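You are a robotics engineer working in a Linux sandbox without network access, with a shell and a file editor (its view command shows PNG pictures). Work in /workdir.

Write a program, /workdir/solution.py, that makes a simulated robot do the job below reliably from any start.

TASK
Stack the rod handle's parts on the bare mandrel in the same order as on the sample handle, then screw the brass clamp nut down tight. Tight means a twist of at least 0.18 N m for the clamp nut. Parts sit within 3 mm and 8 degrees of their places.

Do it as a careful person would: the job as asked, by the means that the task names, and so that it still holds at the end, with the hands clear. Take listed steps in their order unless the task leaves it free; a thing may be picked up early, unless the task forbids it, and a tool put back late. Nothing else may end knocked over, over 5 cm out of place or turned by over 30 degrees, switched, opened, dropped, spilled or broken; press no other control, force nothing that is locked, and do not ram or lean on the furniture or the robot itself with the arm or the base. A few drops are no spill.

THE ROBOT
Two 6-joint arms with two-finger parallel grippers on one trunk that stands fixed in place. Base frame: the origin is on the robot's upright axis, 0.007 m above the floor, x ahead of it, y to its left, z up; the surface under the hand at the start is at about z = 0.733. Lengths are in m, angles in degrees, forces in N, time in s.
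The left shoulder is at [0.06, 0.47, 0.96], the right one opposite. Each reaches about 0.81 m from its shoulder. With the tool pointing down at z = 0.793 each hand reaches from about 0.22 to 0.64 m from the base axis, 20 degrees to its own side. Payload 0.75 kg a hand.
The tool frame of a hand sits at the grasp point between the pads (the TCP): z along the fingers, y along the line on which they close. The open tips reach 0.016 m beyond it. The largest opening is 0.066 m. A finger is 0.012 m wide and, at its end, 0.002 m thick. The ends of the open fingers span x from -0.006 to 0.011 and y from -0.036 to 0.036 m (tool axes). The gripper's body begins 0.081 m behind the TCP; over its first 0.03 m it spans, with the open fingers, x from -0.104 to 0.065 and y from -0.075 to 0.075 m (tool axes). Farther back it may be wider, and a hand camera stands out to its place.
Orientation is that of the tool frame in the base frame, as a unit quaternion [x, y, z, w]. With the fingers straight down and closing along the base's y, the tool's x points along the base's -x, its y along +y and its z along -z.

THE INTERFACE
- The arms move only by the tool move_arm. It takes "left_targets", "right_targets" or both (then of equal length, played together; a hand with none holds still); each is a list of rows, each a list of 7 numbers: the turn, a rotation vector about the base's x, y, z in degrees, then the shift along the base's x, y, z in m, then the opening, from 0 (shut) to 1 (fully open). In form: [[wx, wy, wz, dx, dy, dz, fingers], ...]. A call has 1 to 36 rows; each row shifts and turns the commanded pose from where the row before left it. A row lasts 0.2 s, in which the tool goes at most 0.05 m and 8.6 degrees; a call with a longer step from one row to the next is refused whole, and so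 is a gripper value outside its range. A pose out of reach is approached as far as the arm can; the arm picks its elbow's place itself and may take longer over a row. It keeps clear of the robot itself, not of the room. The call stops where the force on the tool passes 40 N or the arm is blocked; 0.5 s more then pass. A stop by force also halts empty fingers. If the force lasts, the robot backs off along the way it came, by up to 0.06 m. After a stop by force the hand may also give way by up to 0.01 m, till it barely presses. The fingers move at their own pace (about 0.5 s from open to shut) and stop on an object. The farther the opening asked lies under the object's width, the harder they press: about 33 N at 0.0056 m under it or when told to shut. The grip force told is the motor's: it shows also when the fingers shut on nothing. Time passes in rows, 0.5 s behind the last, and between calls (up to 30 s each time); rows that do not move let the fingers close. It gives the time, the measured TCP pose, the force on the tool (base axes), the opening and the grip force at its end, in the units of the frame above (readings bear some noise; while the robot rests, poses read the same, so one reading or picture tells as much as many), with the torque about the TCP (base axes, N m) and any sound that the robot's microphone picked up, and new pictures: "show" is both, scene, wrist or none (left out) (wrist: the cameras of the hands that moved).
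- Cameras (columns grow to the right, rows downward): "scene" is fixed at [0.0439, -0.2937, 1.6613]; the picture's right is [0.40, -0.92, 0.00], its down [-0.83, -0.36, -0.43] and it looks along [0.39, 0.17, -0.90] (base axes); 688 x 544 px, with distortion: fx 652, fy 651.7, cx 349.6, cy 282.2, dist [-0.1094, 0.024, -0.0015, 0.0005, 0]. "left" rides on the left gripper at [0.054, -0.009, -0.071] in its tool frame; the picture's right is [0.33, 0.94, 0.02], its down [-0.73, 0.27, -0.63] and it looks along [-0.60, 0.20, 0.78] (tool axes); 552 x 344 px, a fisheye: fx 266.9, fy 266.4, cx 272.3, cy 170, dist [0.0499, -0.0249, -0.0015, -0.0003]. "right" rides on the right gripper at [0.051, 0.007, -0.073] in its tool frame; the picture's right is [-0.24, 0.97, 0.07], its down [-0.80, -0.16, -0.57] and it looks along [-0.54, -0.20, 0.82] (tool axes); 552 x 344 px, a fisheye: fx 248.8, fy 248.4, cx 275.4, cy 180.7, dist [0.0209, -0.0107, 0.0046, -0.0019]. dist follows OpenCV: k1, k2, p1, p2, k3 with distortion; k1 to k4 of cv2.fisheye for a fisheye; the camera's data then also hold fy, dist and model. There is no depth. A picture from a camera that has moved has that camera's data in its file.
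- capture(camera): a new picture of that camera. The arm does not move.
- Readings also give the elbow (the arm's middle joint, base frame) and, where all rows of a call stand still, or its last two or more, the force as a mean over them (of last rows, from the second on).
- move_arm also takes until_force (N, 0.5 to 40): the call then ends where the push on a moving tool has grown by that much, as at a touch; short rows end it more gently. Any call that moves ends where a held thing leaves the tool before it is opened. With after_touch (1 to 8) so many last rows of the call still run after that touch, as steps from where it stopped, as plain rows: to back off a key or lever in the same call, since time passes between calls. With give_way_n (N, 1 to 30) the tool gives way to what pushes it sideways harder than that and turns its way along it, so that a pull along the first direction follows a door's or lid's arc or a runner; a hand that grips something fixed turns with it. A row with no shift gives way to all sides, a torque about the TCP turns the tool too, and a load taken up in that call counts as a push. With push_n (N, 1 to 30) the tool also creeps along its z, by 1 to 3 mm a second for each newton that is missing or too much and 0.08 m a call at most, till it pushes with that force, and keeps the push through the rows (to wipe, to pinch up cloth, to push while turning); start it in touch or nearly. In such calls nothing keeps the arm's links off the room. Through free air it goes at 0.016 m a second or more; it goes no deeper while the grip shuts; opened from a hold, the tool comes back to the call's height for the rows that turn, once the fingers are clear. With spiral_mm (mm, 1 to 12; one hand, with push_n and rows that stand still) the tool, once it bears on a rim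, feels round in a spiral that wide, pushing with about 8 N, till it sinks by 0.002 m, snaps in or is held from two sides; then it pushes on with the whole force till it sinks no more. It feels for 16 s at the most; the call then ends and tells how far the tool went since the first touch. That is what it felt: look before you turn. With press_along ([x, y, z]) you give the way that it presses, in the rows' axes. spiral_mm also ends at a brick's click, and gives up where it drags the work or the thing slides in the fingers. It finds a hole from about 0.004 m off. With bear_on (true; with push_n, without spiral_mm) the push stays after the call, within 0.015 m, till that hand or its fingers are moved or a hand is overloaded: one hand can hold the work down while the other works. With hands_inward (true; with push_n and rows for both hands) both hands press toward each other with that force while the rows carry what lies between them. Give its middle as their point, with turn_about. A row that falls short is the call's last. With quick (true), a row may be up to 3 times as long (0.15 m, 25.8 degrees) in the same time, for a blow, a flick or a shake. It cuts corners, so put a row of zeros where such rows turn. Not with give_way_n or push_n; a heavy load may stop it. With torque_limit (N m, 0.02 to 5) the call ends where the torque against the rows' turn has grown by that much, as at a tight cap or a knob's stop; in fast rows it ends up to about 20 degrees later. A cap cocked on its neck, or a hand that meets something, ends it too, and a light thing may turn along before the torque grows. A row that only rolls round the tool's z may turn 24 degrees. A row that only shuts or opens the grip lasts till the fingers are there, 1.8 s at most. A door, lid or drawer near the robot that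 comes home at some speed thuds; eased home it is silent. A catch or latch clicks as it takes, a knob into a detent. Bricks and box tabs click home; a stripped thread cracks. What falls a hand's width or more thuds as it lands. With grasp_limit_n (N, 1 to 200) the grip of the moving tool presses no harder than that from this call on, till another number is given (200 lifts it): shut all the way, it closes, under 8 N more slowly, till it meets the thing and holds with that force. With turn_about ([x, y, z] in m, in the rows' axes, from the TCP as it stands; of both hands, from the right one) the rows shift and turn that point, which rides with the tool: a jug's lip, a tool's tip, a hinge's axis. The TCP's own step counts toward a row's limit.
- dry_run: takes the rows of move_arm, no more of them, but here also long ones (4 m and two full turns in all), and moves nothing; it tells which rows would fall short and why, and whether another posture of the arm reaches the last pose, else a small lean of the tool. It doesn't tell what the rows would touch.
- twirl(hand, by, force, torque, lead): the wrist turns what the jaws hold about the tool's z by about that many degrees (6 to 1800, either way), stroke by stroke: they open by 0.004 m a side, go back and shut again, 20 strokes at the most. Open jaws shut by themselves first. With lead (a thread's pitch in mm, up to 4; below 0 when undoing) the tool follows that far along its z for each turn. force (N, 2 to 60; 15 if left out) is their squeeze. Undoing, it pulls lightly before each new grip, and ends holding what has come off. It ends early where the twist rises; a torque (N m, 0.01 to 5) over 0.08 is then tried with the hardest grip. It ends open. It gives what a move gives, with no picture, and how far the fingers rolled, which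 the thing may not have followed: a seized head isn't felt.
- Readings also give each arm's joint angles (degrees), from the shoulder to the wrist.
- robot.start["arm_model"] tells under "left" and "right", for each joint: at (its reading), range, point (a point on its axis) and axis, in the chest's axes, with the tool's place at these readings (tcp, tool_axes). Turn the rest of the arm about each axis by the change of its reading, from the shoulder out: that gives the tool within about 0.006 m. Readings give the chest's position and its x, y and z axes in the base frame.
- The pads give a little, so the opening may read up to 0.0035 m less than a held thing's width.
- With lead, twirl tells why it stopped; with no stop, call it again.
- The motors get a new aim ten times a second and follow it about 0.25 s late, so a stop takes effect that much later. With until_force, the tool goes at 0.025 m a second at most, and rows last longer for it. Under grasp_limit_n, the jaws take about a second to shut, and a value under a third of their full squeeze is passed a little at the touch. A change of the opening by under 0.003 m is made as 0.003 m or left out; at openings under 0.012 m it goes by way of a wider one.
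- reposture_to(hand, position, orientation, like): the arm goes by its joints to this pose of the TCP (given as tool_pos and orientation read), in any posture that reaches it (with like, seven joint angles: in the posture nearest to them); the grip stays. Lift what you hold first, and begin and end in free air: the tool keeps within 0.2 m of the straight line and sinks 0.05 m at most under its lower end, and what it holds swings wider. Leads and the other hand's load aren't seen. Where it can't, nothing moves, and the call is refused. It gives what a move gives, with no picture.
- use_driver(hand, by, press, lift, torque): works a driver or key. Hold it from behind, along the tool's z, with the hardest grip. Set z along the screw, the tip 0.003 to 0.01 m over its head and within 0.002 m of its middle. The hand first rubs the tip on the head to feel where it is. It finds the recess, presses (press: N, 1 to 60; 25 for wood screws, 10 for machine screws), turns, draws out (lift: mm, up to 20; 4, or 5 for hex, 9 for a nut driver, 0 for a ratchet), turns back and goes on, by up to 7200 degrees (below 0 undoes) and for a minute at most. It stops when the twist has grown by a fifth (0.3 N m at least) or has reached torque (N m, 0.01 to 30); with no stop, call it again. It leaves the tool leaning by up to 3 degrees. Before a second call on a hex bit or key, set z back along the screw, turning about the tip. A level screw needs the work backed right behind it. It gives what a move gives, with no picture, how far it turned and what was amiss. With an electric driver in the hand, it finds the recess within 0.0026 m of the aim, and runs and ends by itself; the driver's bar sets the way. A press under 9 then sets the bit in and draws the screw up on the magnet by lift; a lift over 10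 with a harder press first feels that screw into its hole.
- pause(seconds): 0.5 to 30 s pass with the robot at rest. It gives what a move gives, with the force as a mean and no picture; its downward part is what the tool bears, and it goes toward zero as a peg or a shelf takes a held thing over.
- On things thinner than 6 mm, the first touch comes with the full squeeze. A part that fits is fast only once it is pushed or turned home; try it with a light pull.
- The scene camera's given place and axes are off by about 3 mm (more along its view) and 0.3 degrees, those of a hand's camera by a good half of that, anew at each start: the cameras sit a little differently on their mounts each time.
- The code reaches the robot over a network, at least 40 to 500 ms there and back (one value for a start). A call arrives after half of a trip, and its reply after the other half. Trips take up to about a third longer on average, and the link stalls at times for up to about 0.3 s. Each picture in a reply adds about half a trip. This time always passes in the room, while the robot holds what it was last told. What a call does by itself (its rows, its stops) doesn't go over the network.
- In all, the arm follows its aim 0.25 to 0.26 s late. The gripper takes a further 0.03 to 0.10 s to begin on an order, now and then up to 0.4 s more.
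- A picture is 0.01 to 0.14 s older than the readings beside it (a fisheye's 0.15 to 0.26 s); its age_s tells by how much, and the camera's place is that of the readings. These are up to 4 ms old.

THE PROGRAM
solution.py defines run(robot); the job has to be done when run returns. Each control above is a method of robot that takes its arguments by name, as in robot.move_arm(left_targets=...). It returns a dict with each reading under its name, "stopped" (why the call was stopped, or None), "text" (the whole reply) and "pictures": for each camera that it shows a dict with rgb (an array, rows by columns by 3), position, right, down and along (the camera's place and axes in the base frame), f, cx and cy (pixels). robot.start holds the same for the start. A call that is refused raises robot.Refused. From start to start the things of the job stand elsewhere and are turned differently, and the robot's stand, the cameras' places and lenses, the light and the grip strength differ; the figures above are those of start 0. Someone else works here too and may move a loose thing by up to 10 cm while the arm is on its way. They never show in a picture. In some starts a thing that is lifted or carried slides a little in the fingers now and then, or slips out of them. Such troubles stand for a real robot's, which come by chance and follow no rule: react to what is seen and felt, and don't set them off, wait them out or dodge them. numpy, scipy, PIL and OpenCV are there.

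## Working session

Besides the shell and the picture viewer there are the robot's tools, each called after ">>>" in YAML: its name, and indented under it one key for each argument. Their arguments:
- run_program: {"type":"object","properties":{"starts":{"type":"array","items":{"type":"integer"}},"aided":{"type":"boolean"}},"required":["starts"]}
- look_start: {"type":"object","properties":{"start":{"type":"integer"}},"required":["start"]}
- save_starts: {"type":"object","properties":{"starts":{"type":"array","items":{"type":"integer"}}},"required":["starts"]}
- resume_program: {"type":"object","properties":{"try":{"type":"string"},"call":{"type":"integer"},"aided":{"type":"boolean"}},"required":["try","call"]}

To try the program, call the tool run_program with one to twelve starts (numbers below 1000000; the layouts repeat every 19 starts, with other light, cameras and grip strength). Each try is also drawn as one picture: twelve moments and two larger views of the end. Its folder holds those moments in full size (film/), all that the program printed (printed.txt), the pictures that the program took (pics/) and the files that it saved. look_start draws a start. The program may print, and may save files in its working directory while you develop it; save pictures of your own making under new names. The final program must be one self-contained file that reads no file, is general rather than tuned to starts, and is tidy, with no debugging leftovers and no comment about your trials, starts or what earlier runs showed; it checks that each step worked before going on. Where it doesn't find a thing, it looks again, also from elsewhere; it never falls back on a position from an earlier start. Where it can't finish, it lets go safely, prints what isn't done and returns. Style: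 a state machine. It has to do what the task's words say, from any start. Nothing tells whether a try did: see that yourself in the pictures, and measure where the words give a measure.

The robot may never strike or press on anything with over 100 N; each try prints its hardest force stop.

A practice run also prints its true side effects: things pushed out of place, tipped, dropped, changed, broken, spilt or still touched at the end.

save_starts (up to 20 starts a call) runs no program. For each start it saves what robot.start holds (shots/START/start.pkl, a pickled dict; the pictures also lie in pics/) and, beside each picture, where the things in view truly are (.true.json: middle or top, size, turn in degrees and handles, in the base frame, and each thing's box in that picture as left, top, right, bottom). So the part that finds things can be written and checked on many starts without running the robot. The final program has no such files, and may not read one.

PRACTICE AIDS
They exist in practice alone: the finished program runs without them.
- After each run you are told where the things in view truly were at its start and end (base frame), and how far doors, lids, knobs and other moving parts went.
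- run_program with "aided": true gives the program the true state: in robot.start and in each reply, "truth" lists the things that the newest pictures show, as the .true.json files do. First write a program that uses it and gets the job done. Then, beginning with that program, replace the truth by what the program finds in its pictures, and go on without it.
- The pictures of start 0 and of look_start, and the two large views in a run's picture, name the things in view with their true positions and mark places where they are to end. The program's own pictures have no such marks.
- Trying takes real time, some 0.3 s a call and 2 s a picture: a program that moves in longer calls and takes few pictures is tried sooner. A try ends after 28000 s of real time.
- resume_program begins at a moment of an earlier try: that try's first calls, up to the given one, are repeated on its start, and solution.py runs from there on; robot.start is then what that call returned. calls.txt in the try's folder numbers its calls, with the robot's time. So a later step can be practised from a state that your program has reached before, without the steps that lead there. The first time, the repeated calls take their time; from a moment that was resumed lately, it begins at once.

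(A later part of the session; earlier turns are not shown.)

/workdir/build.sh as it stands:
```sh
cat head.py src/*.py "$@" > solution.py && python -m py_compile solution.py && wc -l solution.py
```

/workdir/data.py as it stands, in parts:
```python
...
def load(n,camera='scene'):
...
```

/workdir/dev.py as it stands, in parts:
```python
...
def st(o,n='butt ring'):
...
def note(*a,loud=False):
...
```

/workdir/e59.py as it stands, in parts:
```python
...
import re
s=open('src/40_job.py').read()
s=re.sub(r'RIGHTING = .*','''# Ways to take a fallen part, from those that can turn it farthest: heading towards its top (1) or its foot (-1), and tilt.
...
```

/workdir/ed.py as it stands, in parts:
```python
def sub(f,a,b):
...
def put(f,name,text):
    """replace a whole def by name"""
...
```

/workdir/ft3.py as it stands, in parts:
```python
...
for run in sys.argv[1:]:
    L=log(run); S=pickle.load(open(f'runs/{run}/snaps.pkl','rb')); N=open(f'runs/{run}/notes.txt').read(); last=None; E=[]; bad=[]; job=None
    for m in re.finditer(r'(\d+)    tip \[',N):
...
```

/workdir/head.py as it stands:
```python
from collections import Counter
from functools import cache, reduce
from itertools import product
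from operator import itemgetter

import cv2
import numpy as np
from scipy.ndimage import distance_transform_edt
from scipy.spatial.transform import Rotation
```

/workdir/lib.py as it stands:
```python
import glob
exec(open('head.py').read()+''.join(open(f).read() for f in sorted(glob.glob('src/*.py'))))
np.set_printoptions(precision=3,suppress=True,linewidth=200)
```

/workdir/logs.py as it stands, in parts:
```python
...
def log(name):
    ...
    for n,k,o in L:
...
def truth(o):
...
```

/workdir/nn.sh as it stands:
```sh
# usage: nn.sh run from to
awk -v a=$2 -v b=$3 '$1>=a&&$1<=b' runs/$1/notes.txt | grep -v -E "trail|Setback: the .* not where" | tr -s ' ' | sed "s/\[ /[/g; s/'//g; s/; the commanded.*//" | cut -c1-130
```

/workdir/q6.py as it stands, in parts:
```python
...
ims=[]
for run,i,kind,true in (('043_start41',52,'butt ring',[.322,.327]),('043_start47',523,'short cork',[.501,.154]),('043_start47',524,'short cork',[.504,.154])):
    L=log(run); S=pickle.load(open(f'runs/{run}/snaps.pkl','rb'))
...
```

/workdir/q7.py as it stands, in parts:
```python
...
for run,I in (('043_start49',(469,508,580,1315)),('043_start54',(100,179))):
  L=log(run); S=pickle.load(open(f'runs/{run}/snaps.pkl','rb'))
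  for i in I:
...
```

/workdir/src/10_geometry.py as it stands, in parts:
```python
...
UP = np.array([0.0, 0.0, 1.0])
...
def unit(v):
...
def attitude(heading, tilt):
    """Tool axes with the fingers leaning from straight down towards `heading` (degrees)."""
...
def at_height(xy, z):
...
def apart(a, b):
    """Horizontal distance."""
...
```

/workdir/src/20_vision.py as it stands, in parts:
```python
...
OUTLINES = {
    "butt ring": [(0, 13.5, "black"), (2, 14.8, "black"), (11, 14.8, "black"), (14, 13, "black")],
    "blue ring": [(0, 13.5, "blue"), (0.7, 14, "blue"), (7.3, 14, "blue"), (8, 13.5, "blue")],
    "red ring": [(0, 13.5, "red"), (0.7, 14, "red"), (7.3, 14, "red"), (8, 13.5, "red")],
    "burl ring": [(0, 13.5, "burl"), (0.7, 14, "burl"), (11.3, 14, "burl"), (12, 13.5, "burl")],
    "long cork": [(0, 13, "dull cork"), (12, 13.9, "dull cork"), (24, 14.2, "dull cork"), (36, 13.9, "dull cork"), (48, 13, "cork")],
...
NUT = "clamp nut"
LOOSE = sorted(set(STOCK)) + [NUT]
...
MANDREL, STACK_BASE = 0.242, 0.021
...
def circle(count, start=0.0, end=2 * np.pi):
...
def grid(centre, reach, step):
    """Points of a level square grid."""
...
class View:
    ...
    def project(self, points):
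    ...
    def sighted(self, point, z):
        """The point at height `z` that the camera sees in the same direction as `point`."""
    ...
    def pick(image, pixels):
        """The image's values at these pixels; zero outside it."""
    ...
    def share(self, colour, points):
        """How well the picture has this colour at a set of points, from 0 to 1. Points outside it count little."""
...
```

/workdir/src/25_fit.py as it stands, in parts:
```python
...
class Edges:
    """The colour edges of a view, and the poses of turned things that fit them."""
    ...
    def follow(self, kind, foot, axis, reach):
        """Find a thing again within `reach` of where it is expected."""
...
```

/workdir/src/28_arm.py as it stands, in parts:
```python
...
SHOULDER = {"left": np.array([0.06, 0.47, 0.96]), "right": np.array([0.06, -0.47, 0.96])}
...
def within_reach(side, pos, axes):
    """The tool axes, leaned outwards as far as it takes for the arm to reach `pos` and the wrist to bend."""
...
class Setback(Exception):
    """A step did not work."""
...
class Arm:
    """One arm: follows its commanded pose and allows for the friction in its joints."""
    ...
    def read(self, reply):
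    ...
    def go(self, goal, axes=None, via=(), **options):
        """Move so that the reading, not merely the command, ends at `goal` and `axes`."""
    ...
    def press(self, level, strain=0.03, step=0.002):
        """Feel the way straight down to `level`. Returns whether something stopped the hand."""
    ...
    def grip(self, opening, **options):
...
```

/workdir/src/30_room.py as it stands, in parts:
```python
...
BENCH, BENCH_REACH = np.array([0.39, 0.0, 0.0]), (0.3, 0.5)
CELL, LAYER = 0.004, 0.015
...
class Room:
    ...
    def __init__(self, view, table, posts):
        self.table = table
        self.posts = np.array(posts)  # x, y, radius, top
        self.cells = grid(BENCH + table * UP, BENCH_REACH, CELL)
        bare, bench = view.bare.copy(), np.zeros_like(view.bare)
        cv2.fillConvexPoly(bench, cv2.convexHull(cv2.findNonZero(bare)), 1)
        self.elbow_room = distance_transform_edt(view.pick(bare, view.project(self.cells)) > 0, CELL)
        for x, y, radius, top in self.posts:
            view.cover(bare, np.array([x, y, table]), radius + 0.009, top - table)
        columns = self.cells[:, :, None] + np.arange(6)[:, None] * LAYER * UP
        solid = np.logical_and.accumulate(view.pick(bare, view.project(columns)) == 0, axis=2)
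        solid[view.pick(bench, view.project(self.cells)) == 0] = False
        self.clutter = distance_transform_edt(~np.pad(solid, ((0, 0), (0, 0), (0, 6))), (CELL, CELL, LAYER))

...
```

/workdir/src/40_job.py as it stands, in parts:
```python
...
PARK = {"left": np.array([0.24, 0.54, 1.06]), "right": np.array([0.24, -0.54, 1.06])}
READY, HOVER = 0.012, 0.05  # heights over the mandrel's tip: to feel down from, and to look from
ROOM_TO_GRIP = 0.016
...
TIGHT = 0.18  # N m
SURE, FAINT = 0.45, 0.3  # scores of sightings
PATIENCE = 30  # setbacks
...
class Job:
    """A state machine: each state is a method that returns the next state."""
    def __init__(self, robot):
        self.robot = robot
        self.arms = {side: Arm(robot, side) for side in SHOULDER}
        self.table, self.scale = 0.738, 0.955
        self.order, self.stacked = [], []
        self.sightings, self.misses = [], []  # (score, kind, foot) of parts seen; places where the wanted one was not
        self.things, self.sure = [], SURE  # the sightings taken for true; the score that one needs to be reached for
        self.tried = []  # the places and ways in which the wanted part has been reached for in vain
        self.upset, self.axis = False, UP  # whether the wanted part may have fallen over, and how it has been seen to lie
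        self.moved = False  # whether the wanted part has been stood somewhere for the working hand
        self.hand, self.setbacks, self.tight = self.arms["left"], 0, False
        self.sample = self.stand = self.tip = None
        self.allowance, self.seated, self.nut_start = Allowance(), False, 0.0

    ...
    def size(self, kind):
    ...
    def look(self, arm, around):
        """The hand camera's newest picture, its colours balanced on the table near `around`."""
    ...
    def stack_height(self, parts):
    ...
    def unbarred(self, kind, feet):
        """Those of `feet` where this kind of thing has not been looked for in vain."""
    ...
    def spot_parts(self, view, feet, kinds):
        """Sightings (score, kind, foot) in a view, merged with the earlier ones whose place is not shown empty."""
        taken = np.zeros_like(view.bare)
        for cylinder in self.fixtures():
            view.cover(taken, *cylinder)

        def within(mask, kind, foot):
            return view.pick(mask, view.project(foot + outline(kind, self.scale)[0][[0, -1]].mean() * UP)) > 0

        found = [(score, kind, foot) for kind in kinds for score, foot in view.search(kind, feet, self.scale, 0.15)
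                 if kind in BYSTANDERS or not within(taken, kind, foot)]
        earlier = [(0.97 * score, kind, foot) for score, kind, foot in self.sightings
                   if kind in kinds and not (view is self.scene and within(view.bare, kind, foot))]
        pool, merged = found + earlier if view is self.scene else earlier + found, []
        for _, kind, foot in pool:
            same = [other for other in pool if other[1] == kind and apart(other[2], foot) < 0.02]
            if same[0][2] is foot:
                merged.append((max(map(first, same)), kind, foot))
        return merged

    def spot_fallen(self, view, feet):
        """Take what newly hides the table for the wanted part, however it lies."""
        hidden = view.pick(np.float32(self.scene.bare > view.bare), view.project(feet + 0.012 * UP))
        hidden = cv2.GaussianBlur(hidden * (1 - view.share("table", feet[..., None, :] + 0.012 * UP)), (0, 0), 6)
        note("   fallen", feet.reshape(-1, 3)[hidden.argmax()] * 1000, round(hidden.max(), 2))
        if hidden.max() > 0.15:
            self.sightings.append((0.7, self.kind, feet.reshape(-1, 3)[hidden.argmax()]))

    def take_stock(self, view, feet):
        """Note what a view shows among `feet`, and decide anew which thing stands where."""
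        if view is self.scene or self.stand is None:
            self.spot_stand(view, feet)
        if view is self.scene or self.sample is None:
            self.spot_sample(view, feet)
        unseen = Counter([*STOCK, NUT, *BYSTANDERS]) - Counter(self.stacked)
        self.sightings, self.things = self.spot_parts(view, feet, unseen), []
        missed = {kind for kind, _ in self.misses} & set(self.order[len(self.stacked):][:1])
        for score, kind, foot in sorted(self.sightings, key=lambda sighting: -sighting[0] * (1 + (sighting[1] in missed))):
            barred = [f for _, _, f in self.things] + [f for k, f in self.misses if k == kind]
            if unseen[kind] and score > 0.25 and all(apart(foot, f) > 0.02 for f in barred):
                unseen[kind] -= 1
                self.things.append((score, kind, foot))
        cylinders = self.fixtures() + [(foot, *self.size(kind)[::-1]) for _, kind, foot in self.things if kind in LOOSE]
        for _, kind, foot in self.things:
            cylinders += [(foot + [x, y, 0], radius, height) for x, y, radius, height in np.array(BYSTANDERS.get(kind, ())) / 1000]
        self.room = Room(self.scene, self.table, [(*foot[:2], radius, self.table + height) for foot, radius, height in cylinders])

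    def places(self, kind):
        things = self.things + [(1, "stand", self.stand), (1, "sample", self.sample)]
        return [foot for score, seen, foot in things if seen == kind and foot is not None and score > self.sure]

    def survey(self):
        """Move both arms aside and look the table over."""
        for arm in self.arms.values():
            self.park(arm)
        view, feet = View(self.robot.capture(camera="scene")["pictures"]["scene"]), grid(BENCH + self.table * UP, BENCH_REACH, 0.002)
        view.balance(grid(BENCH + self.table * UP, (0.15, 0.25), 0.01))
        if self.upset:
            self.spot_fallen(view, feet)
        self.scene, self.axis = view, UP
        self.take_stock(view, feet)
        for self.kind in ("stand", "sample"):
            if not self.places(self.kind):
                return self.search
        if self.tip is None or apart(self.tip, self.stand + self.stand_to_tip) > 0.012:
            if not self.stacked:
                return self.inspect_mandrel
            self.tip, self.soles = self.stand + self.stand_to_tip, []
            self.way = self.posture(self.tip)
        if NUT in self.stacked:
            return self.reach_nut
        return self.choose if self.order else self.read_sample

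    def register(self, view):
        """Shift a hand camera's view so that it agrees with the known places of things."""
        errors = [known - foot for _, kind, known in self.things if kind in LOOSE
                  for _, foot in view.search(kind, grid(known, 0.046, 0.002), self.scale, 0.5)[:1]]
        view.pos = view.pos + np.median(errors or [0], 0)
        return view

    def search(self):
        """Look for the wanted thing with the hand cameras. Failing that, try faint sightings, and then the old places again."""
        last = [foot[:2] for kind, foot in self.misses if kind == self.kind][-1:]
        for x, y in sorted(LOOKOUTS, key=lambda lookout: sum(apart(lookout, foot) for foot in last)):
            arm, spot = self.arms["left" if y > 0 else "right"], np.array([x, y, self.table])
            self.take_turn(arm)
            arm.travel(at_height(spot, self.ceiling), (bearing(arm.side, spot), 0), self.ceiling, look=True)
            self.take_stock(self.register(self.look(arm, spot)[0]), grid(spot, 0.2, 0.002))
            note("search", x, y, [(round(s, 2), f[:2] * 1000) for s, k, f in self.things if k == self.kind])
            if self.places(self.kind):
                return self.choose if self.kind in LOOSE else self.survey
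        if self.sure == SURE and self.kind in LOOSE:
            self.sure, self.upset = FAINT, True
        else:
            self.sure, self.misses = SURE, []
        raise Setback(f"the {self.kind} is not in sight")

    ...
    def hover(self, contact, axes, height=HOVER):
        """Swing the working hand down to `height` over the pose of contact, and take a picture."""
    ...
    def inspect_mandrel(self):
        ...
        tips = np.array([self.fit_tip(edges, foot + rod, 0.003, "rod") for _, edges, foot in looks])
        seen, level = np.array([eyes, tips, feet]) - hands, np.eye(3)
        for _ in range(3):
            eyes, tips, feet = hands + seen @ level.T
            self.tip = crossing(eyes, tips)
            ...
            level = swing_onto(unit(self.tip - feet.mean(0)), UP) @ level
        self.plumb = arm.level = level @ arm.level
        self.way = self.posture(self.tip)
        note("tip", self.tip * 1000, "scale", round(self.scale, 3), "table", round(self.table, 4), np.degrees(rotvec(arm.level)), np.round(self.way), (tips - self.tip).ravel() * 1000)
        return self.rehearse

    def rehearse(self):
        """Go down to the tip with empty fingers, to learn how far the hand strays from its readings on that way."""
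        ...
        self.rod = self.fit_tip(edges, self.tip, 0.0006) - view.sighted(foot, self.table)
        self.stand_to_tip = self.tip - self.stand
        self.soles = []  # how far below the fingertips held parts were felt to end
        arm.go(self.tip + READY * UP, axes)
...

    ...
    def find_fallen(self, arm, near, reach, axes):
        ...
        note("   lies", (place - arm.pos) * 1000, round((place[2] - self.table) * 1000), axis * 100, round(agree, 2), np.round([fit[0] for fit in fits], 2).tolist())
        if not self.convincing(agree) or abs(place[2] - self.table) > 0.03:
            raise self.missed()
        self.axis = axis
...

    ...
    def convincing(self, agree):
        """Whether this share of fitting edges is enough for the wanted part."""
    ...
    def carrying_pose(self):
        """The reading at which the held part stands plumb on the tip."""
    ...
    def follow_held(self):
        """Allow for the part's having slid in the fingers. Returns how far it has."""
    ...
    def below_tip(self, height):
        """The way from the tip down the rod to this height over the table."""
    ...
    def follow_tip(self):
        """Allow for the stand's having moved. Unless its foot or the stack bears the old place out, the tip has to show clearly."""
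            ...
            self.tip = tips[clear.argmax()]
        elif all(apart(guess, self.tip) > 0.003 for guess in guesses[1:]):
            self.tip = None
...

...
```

View /workdir/v/a.png

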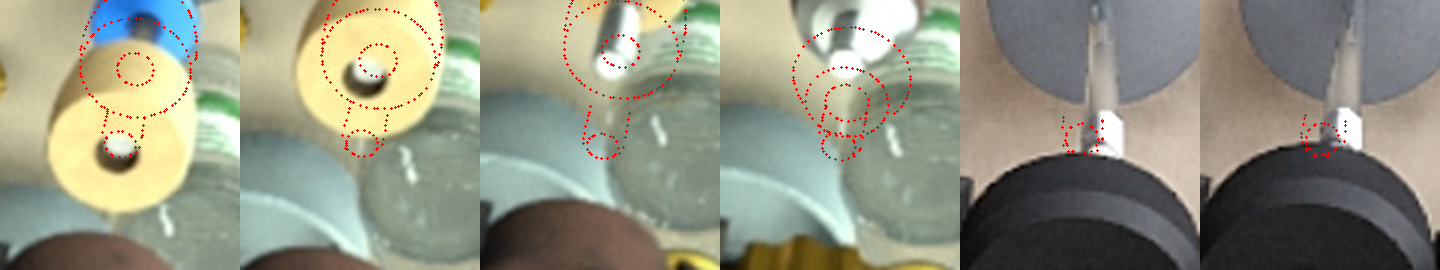

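```bash
cd /workdir; export OMP_NUM_THREADS=1; cat > e62.py <<'E'
from ed import *
import re
sub('job','''        self.stand_to_tip = self.tip - self.stand
''','''        self.stand = self.scene.sighted(self.stand, self.table)
        self.stand_to_tip = self.tip - self.stand
''')
sub('job','''            self.tip, self.soles = self.stand + self.stand_to_tip, []
''','''            self.tip, self.soles = self.stand + self.stand_to_tip, self.soles[:1]
''')
sub('job','apart(guess, self.tip) > 0.003 for guess','apart(guess, self.tip) > 0.007 for guess')
sub('job','''        self.plumb = arm.level = level @ arm.level
''','''        self.plumb = arm.level = level @ arm.level
        self.weigh_table_height()
''')
sub('job','''    def rehearse(self):''','''    def weigh_table_height(self):
        """Weigh the table's height under the tip against the usual one, and that at which the scene camera sees the stand there."""
        sight = self.stand - self.scene.pos
        slope, miss = sight[:2] / sight[2], (self.tip - self.scene.sighted(self.stand, self.table))[:2]
        self.table += (slope @ miss + 0.7 * (TABLE - self.table)) / (1.7 + slope @ slope)

    def rehearse(self):''')
sub('job','self.table, self.scale = 0.738, 0.955','self.table, self.scale = TABLE, 0.955')
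sub('job','READY, HOVER =','TABLE = 0.738  # its height till it has been measured\nREADY, HOVER =')
s=open('src/40_job.py').read()
s=re.sub(r'LOOKOUTS = .*','LOOKOUTS = [(x, side * y) for side in (1, -1) for x, y in ((0.24, 0.14), (0.42, 0.12), (0.36, 0.27), (0.22, 0.33))]',s)
open('src/40_job.py','w').write(s)
put('job','release','''    def hangs(self, foot):
        """Whether the part that was let go still has its foot here, well above the stack."""
        seen, _, agree = Edges(self.worker.view(), self.scale).follow(self.kind, foot, UP, 0.003)
        stack = self.tip[2] + self.stack_height(self.stacked) - MANDREL * self.scale
        note("   hangs", (seen - foot) * 1000, round((seen[2] - stack) * 1000), round(agree, 2))
        return self.kind != NUT and self.convincing(agree) and seen[2] > max(foot[2] - 0.012, stack + 0.012)

    def push_down(self, top):
        """Push on the top of a part that hangs on the rod, with a fingertip on each side of the rod."""
        arm, start = self.worker, top + self.stray + 0.008 * UP
        arm.go(start, within_reach(arm.side, start, self.plumb.T @ attitude(*self.way)))
        arm.grip(0.014)
        arm.press(self.tip[2] - 0.014, 0.02)

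    def release(self):
        """Let go of the part, and see that it slides down the rod."""
        arm, (height, radius) = self.worker, self.size(self.kind)
        if self.follow_held() > 0.003:
            return self.thread
        foot = self.tip + (arm.pos - self.carrying_pose()[0]) * UP
        arm.grip(2 * radius + 0.012)
        for pushes in range(3):
            self.hover(*self.carrying_pose())
            if pushes == 2 or not self.hangs(foot):
                break
            self.push_down(foot + height * UP)
        return self.check_stack

    def check_stack(self):
        """See that the part is on the rod."""
        view, stack = self.look(self.worker, self.tip)[0], self.stack_height(self.stacked)

        def shows(kind, top):
            return view.share(OUTLINES[kind][-1][2], self.tip + self.below_tip(top) + circle(12) * 0.009)

        old = shows(["stand", *self.stacked][-1], stack)
        new = max(shows(self.kind, foot + self.size(self.kind)[0]) for foot in np.linspace(stack, self.rod[2], 25))
        note("   top", round(old, 2), round(new, 2))
        if old > new + 0.4:
            raise Setback(f"the {self.kind} is not on the stack")
        self.stacked.append(self.kind)
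        self.moved, self.upset, self.sure = False, False, SURE
        return self.survey
''')
E
python e62.py; cat > hg1.py <<'E'
import sys,glob
from lib import *; from logs import *
np.set_printoptions(precision=1,suppress=True,linewidth=250)
notes=[]; Job.follow_tip.__globals__['note']=lambda *a,**k:notes.append(a); n=0
for d in sorted(glob.glob('runs/043*')+glob.glob('runs/036*')):
    L=pickle.load(open(d+'/log.pkl','rb')); S=pickle.load(open(d+'/snaps.pkl','rb'))
    for k,s in S.items():
        if k[1]!='release' or (k[0]+2,'survey') not in S or s['kind']==NUT: continue
        c=s['worker']; job=Job.__new__(Job); vars(job).update(s); arm=job.worker=Arm.__new__(Arm); vars(arm).update(s['arms'][c])
        foot=job.tip+(arm.pos-job.carrying_pose()[0])*UP; o=L[k[0]+2][2]; p=o['pictures'][c]; p['rgb']=cv2.imdecode(p['rgb'],1); arm.read(o); h=job.hangs(foot); n+=1
        T=truth(o); st=[t for t in T if t['name']=='mandrel stand']
        top=max([t['foot_top_z'][1]-st[0]['foot_top_z'][1] for t in T if 'size' in t and t is not st[0] and apart(np.array(t['centre']),np.array(st[0]['centre']))<.005]+[-1]) if st else np.nan
        if h or top>-0.016: print(d[5:],k[0],job.kind,h,*notes[-1][1:],'true top',round(top,3))
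print(n)
E
python hg1.py; python tg1.py 043_start55 | cut -c1-620
```

```text
036_start14 1108 winding check False [  1.2  -1.3 -13.9] 1 0.55 true top -0.014
036_start19 706 winding check False [  0.6   0.  -11.9] 2 0.65 true top -0.014
036_start20 650 winding check False [-3.6 -2.7 -1.4] 12 0.49 true top -0.013
036_start21 1163 winding check False [-1.3  2.2 -2.7] 9 0.61 true top -0.014
036_start24 592 burl ring True [-1.1  0.6 -5.9] 17 0.84 true top -0.007
036_start24 735 winding check False [  0.2  -0.4 -12.9] 0 0.77 true top -0.013
036_start26 268 burl ring True [ 0.7  0.2 -9.3] 121 0.77 true top -0.008
036_start26 449 short cork True [-1.  -0.7 -3.7] 40 0.93 true top 0.005
036_start26 508 winding check False [ 0.5  0.3 -8.3] 3 0.65 true top -0.014
036_start29 247 burl ring True [-2.  -2.1 -4.2] 133 0.8 true top -0.007
036_start29 713 winding check True [-2.4 -2.6 -1.3] 13 0.61 true top -0.014
036_start33 90 butt ring True [-1.2  0.8 -6.2] 192 0.89 true top -0.005
036_start33 636 winding check False [ 0.8  0.1 -8.7] 4 0.66 true top -0.014
043_start44 262 long cork True [-0.7 -0.2 -3.8] 173 0.97 true top 0.027
043_start44 574 winding check False [  0.7  -0.5 -14.1] 1 0.72 true top -0.015
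043_start49 191 burl ring True [-1.2  0.  -7.7] 126 0.79 true top -0.008
043_start49 450 short cork True [-2.4  1.5  0.5] 45 0.93 true top 0.006
043_start49 1177 winding check False [  3.5  -3.2 -13. ] 1 0.48 true top -0.014
043_start50 918 winding check False [ 0.6 -1.2 -7.9] 5 0.67 true top -0.014
043_start53 493 winding check False [-1.2 -2.3 -2.4] 12 0.62 true top -0.014
043_start54 551 reel seat True [-1.4  1.6 -2.6] 111 0.78 true top 0.039
043_start54 785 winding check False [-2.2  1.5 -4.2] 9 0.68 true top -0.015
043_start55 579 winding check False [  0.6   0.3 -14.3] -1 0.7 true top -0.014
147
043_start55 right 12
   o1(-0,-0) o1(-0,-0) 19(2,-0) 26(5,-0) 23(7,-0) 28(10,-0) 29(12,-0) 28(14,-0) 28(15,-0) 25(15,-0) 15(14,1) 20(14,1) 24(15,1) 35(15,1) 34(16,1) 29(16,1) 30(16,1) 24(17,1) o-4(17,1) o-1(17,1) o-4(17,1) 21(17,1) 23(17,1) 13(17,1) 16(18,1) 23(17,2) 25(17,3) 23(18,3) 28(19,3) 28(18,4) 19(18,4) 23(18,4) 23(19,4) 22(19,4) 32(19,4) 24(20,4) 36(20,5) o-3(20,5) o-4(20,5) o-2(20,5)
```

```bash
cd /workdir; export OMP_NUM_THREADS=1; cat > e63.py <<'E'
from ed import *
sub('job','stack + 0.012)','stack + 0.015)')
put('job','spot_fallen','''    def spot_newcomer(self, view, feet):
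        """Take what newly hides the table for the wanted part, however it lies."""
        hidden = view.pick(np.float32(self.scene.bare > view.bare), view.project(feet + 0.012 * UP))
        hidden = cv2.GaussianBlur(hidden * (1 - view.share("table", feet[..., None, :] + 0.012 * UP)), (0, 0), 6)
        note("   fallen", feet.reshape(-1, 3)[hidden.argmax()] * 1000, round(hidden.max(), 2))
        if hidden.max() > 0.15:
            self.sightings.append((0.6 + hidden.max() / 2, self.kind, feet.reshape(-1, 3)[hidden.argmax()]))

    def spot_by_shape(self, view, edges, feet):
        """Count faint sightings of the wanted part for more where its edges fit as well."""
        for score, foot in view.search(self.kind, self.unbarred(self.kind, feet), self.scale, 0.05):
            seen, _, agree = edges.follow(self.kind, foot, UP, 0.006)
            note("   shape", foot[:2] * 1000, round(score, 2), round(agree, 2), round((seen[2] - self.table) * 1000))
            if agree > 0.7 and abs(seen[2] - self.table) < 0.05:
                self.sightings.insert(0, (0.5 + 0.3 * score, self.kind, foot))
''')
sub('job','''        if self.upset:
            self.spot_fallen(view, feet)''','''        if self.kind in LOOSE and (self.upset or self.moved or self.tried):
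            self.spot_newcomer(view, feet)''')
sub('job','''        self.order, self.stacked = [], []
''','''        self.order, self.stacked, self.kind = [], [], "stand"  # the kind is that of the wanted thing
''')
sub('job','''            self.take_stock(self.register(self.look(arm, spot)[0]), grid(spot, 0.2, 0.002))
''','''            middle = spot + 0.08 * unit(at_height(spot - SHOULDER[arm.side], 0.0))
            middle[:2] = BENCH[:2] + np.clip(middle - BENCH, *np.outer([-1, 1], [*BENCH_REACH - 0.2, 0]))[:2]
            (view, edges), feet = self.look(arm, middle), grid(middle, 0.2, 0.002)
            self.register(view)
            if self.kind in LOOSE:
                self.spot_by_shape(view, edges, feet)
            self.take_stock(view, feet)
''')
sub('job','''            middle[:2] = BENCH[:2] + np.clip(middle - BENCH, *np.outer([-1, 1], [*BENCH_REACH - 0.2, 0]))[:2]
''','''            middle[:2] = np.clip(middle[:2], BENCH[:2] - BENCH_REACH + 0.2, BENCH[:2] + BENCH_REACH - 0.2)
''')
sub('job','''        view.pos = view.pos + np.median(errors or [0], 0)
        return view
''','''        view.pos = view.pos + np.median(errors or [0], 0)
''')
sub('job','''if seen == kind and foot is not None and score > self.sure]''','''if seen == kind and foot is not None and score > self.sure and abs(foot[1]) < 0.42]''')
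sub('job','''        if not self.convincing(agree) or abs(place[2] - self.table) > 0.03:
''','''        clear = view.share("table", place + circle(24) * np.hypot(*self.size(self.kind)) * 1.3)
        note("   clear", round(clear, 2))
        if not self.convincing(agree - 0.1) or clear < 0.3 or abs(place[2] - self.table) > 0.03:
''')
sub('room','''        self.elbow_room = distance_transform_edt(view.pick(bare, view.project(self.cells)) > 0, CELL)
''','''        to_thing, to_edge = (distance_transform_edt(view.pick(mask, view.project(self.cells)) > 0, CELL) for mask in (bare, bench))
        self.elbow_room = np.minimum(to_thing, 0.6 * to_edge)
''')
E
python e63.py; cat > q8.py <<'E'
import glob
from lib import *; from logs import *
np.set_printoptions(precision=0,suppress=True,linewidth=250)
notes=[]; Job.follow_tip.__globals__['note']=lambda *a,**k:notes.append(a)
def mk(L,S,i):
    k=max((k for k in S if k[0]<i),key=lambda k:list(S).index(k)); s=S[k]; (c,p),=L[i][2]['pictures'].items()
    job=Job.__new__(Job); vars(job).update(s); arm=Arm.__new__(Arm); vars(arm).update(s['arms'][c]); arm.read(L[i][2]); return job,arm
L=log('043_start47'); S=pickle.load(open('runs/043_start47/snaps.pkl','rb'))
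for i in (516,523,524,521):
    job,arm=mk(L,S,i); v,e=job.look(arm,arm.pos); job.kind='short cork'; notes.clear(); job.spot_by_shape(v,e,grid(at_height(arm.pos,job.table),.2,.002)); print(i,*[str(n[1:])[6:] for n in notes])
for run,I in (('043_start41',(95,100)),('040_start37',(31,32,33,34,316,317,319,320,397)),('042_start19',(5,6,145,146))):
    L=log(run); S=pickle.load(open(f'runs/{run}/snaps.pkl','rb')); N=open(f'runs/{run}/notes.txt').read()
    for i in I:
        job,arm=mk(L,S,i); import re; d=np.array(re.search(rf'(?m)^{i} +lies \[(.*?)\]',N)[1].split(),float)/1000; v=job.look(arm,arm.pos+d)[0]
        print(i,round(float(v.share("table", arm.pos+d + circle(24) * np.hypot(*job.size(job.kind)) * 1.3)),2),end=', ')
for d in sorted(glob.glob('runs/043*')):
    L=pickle.load(open(d+'/log.pkl','rb')); print(d[-2:],max((t['tilt'],i) for i,(n,k,o) in enumerate(L) if 'truth' in o for t in truth(o) if t['name']=='mandrel stand'),end=' ')
E
python q8.py
```

```text
516 ([499., 155.]), 0.18, 0.36, -28) ([452., 267.]), 0.14, 0.36, 55) ([490., 271.]), 0.11, 0.43, 21) ([449., 205.]), 0.09, 0.33, -12) ([442., 242.]), 0.07, 0.36, 48) ([508., 220.]), 0.07, 0.36, -22)
523 ([500., 154.]), 0.21, 0.38, 12) ([461., 271.]), 0.14, 0.41, 54) ([499., 273.]), 0.12, 0.51, -118) ([440., 262.]), 0.09, 0.51, 25) ([449., 218.]), 0.07, 0.43, -54) ([456., 247.]), 0.06, 0.37, 51)
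524 ([515., 214.]), 0.2, 0.57, 22) ([503., 154.]), 0.11, 0.51, -31)
521 ([436., -69.]), 0.06, 0.8, 12)
95 0.29, 100 0.57, 31 0.97, 32 0.94, 33 0.93, 34 0.93, 316 0.82, 317 0.85, 319 0.8, 320 0.68, 397 0.78, 5 0.95, 6 0.98, 145 0.98, 146 0.98, 41 (0, 155) 44 (0, 821) 47 (0, 709) 49 (0, 1621) 50 (1, 1044) 53 (0, 641) 54 (0, 1014) 55 (5, 950) 
```

```bash
cd /workdir; export OMP_NUM_THREADS=1; cat > e64.py <<'E'
from ed import *
put('job','spot_by_shape','')
s=open('src/40_job.py').read().replace('\n\n\n    def take_stock','\n\n    def take_stock'); open('src/40_job.py','w').write(s)
sub('job','''            (view, edges), feet = self.look(arm, middle), grid(middle, 0.2, 0.002)
            self.register(view)
            if self.kind in LOOSE:
                self.spot_by_shape(view, edges, feet)
            self.take_stock(view, feet)
''','''            self.take_stock(self.register(self.look(arm, middle)[0]), grid(middle, 0.2, 0.002))
''')
sub('job','''        view.pos = view.pos + np.median(errors or [0], 0)
''','''        view.pos = view.pos + np.median(errors or [0], 0)
        return view
''')
sub('job','clear < 0.3 or','clear < 0.4 or')
sub('job','SURE, FAINT = 0.45, 0.3  # scores of sightings','SURE, FAINT, FAINTEST = 0.45, 0.27, 0.1  # scores of sightings')
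sub('job','''        if self.sure == SURE and self.kind in LOOSE:
            self.sure, self.upset = FAINT, True
''','''        if self.sure > FAINTEST and self.kind in LOOSE:
            self.sure, self.upset = FAINT if self.sure == SURE else FAINTEST, True
''')
sub('job','view.search(kind, feet, self.scale, 0.15)\n','view.search(kind, feet, self.scale, FAINTEST if kind == self.kind else 0.15)\n')
sub('job','if unseen[kind] and score > 0.25 and','if unseen[kind] and score > min(0.25, self.sure + (kind != self.kind)) and')
sub('job','''        for self.kind in ("stand", "sample"):
            if not self.places(self.kind):
                return self.search
''','''        for kind in ("stand", "sample"):
            if not self.places(kind):
                self.kind = kind
                return self.search
''')
E
python e64.py; grep -n "def search" -A20 src/40_job.py | cut -c1-150; sh nn.sh 043_start47 140 260 | grep -A8 "long cork" | grep -E "part|touch|held" | head -8; sh nn.sh 043_start55 830 845 | tail -5;  sh nn.sh 043_start55 940 952 | tail -6
```

```text
206:    def search(self):
207-        """Look for the wanted thing with the hand cameras. Failing that, try faint sightings, and then the old places again."""
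208-        last = [foot[:2] for kind, foot in self.misses if kind == self.kind][-1:]
209-        for x, y in sorted(LOOKOUTS, key=lambda lookout: sum(apart(lookout, foot) for foot in last)):
210-            arm, spot = self.arms["left" if y > 0 else "right"], np.array([x, y, self.table])
211-            self.take_turn(arm)
212-            arm.travel(at_height(spot, self.ceiling), (bearing(arm.side, spot), 0), self.ceiling, look=True)
213-            middle = spot + 0.08 * unit(at_height(spot - SHOULDER[arm.side], 0.0))
214-            middle[:2] = np.clip(middle[:2], BENCH[:2] - BENCH_REACH + 0.2, BENCH[:2] + BENCH_REACH - 0.2)
215-            self.take_stock(self.register(self.look(arm, middle)[0]), grid(middle, 0.2, 0.002))
216-            note("search", x, y, [(round(s, 2), f[:2] * 1000) for s, k, f in self.things if k == self.kind])
217-            if self.places(self.kind):
218-                return self.choose if self.kind in LOOSE else self.survey
219-        if self.sure > FAINTEST and self.kind in LOOSE:
220-            self.sure, self.upset = FAINT if self.sure == SURE else FAINTEST, True
221-        else:
222-            self.sure, self.misses = SURE, []
223-        raise Setback(f"the {self.kind} is not in sight")
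224-
225-    def read_sample(self):
226-        """Look at the sample handle from the side, till two views agree on the order of its parts."""
234 part [1.5 -4.2 -119.2] dz 4 [0.1 -0.9] 0.92 0.39
235 part [0.2 -1.8 -67.4] dz 3 [0.2 -0.8] 0.94 0.68
246 touch True -1.1 [-1.2 0.7 -0.7] 0.79
247 held [-0. 0.1 -0.9] [1.1 0.1] 0.81 0.0268
249 held [-0.6 0.3 -0.5] [-3.2 3.3] 0.81 0.0268
837 nut [0. 0. -11.3] [-0.5 -2.4 -2. ] 0.97
837 centre [0.5 0.8 1.7] -0.6
839 stopped in row 13 (right hand): the held thing left the tool
839 bear -3.4
841 Setback: stopped in row 13 (right hand): the held thing left the tool
946 nut [1.4 0.2 -13.7] [1.3 -0.3 1.9] 0.88
946 centre [-1.3 -1.6 -1.9] -2.2
948 nut [0.2 0.2 -13.6] [0.5 -0.8 -1.1] 0.89
948 centre [-0.6 -0.5 1. ] -2.6
950 stopped in row 12 (right hand): the held thing left the tool
951 Setback: stopped in row 12 (right hand): the held thing left the tool
```

```bash
cd /workdir; sh build.sh dev.py exp.py; df -h /workdir | tail -1; du -sh runs
```

```text
1706 solution.py
/dev/vda        252G  6.8G   75G   9% /
4.9G	runs
```

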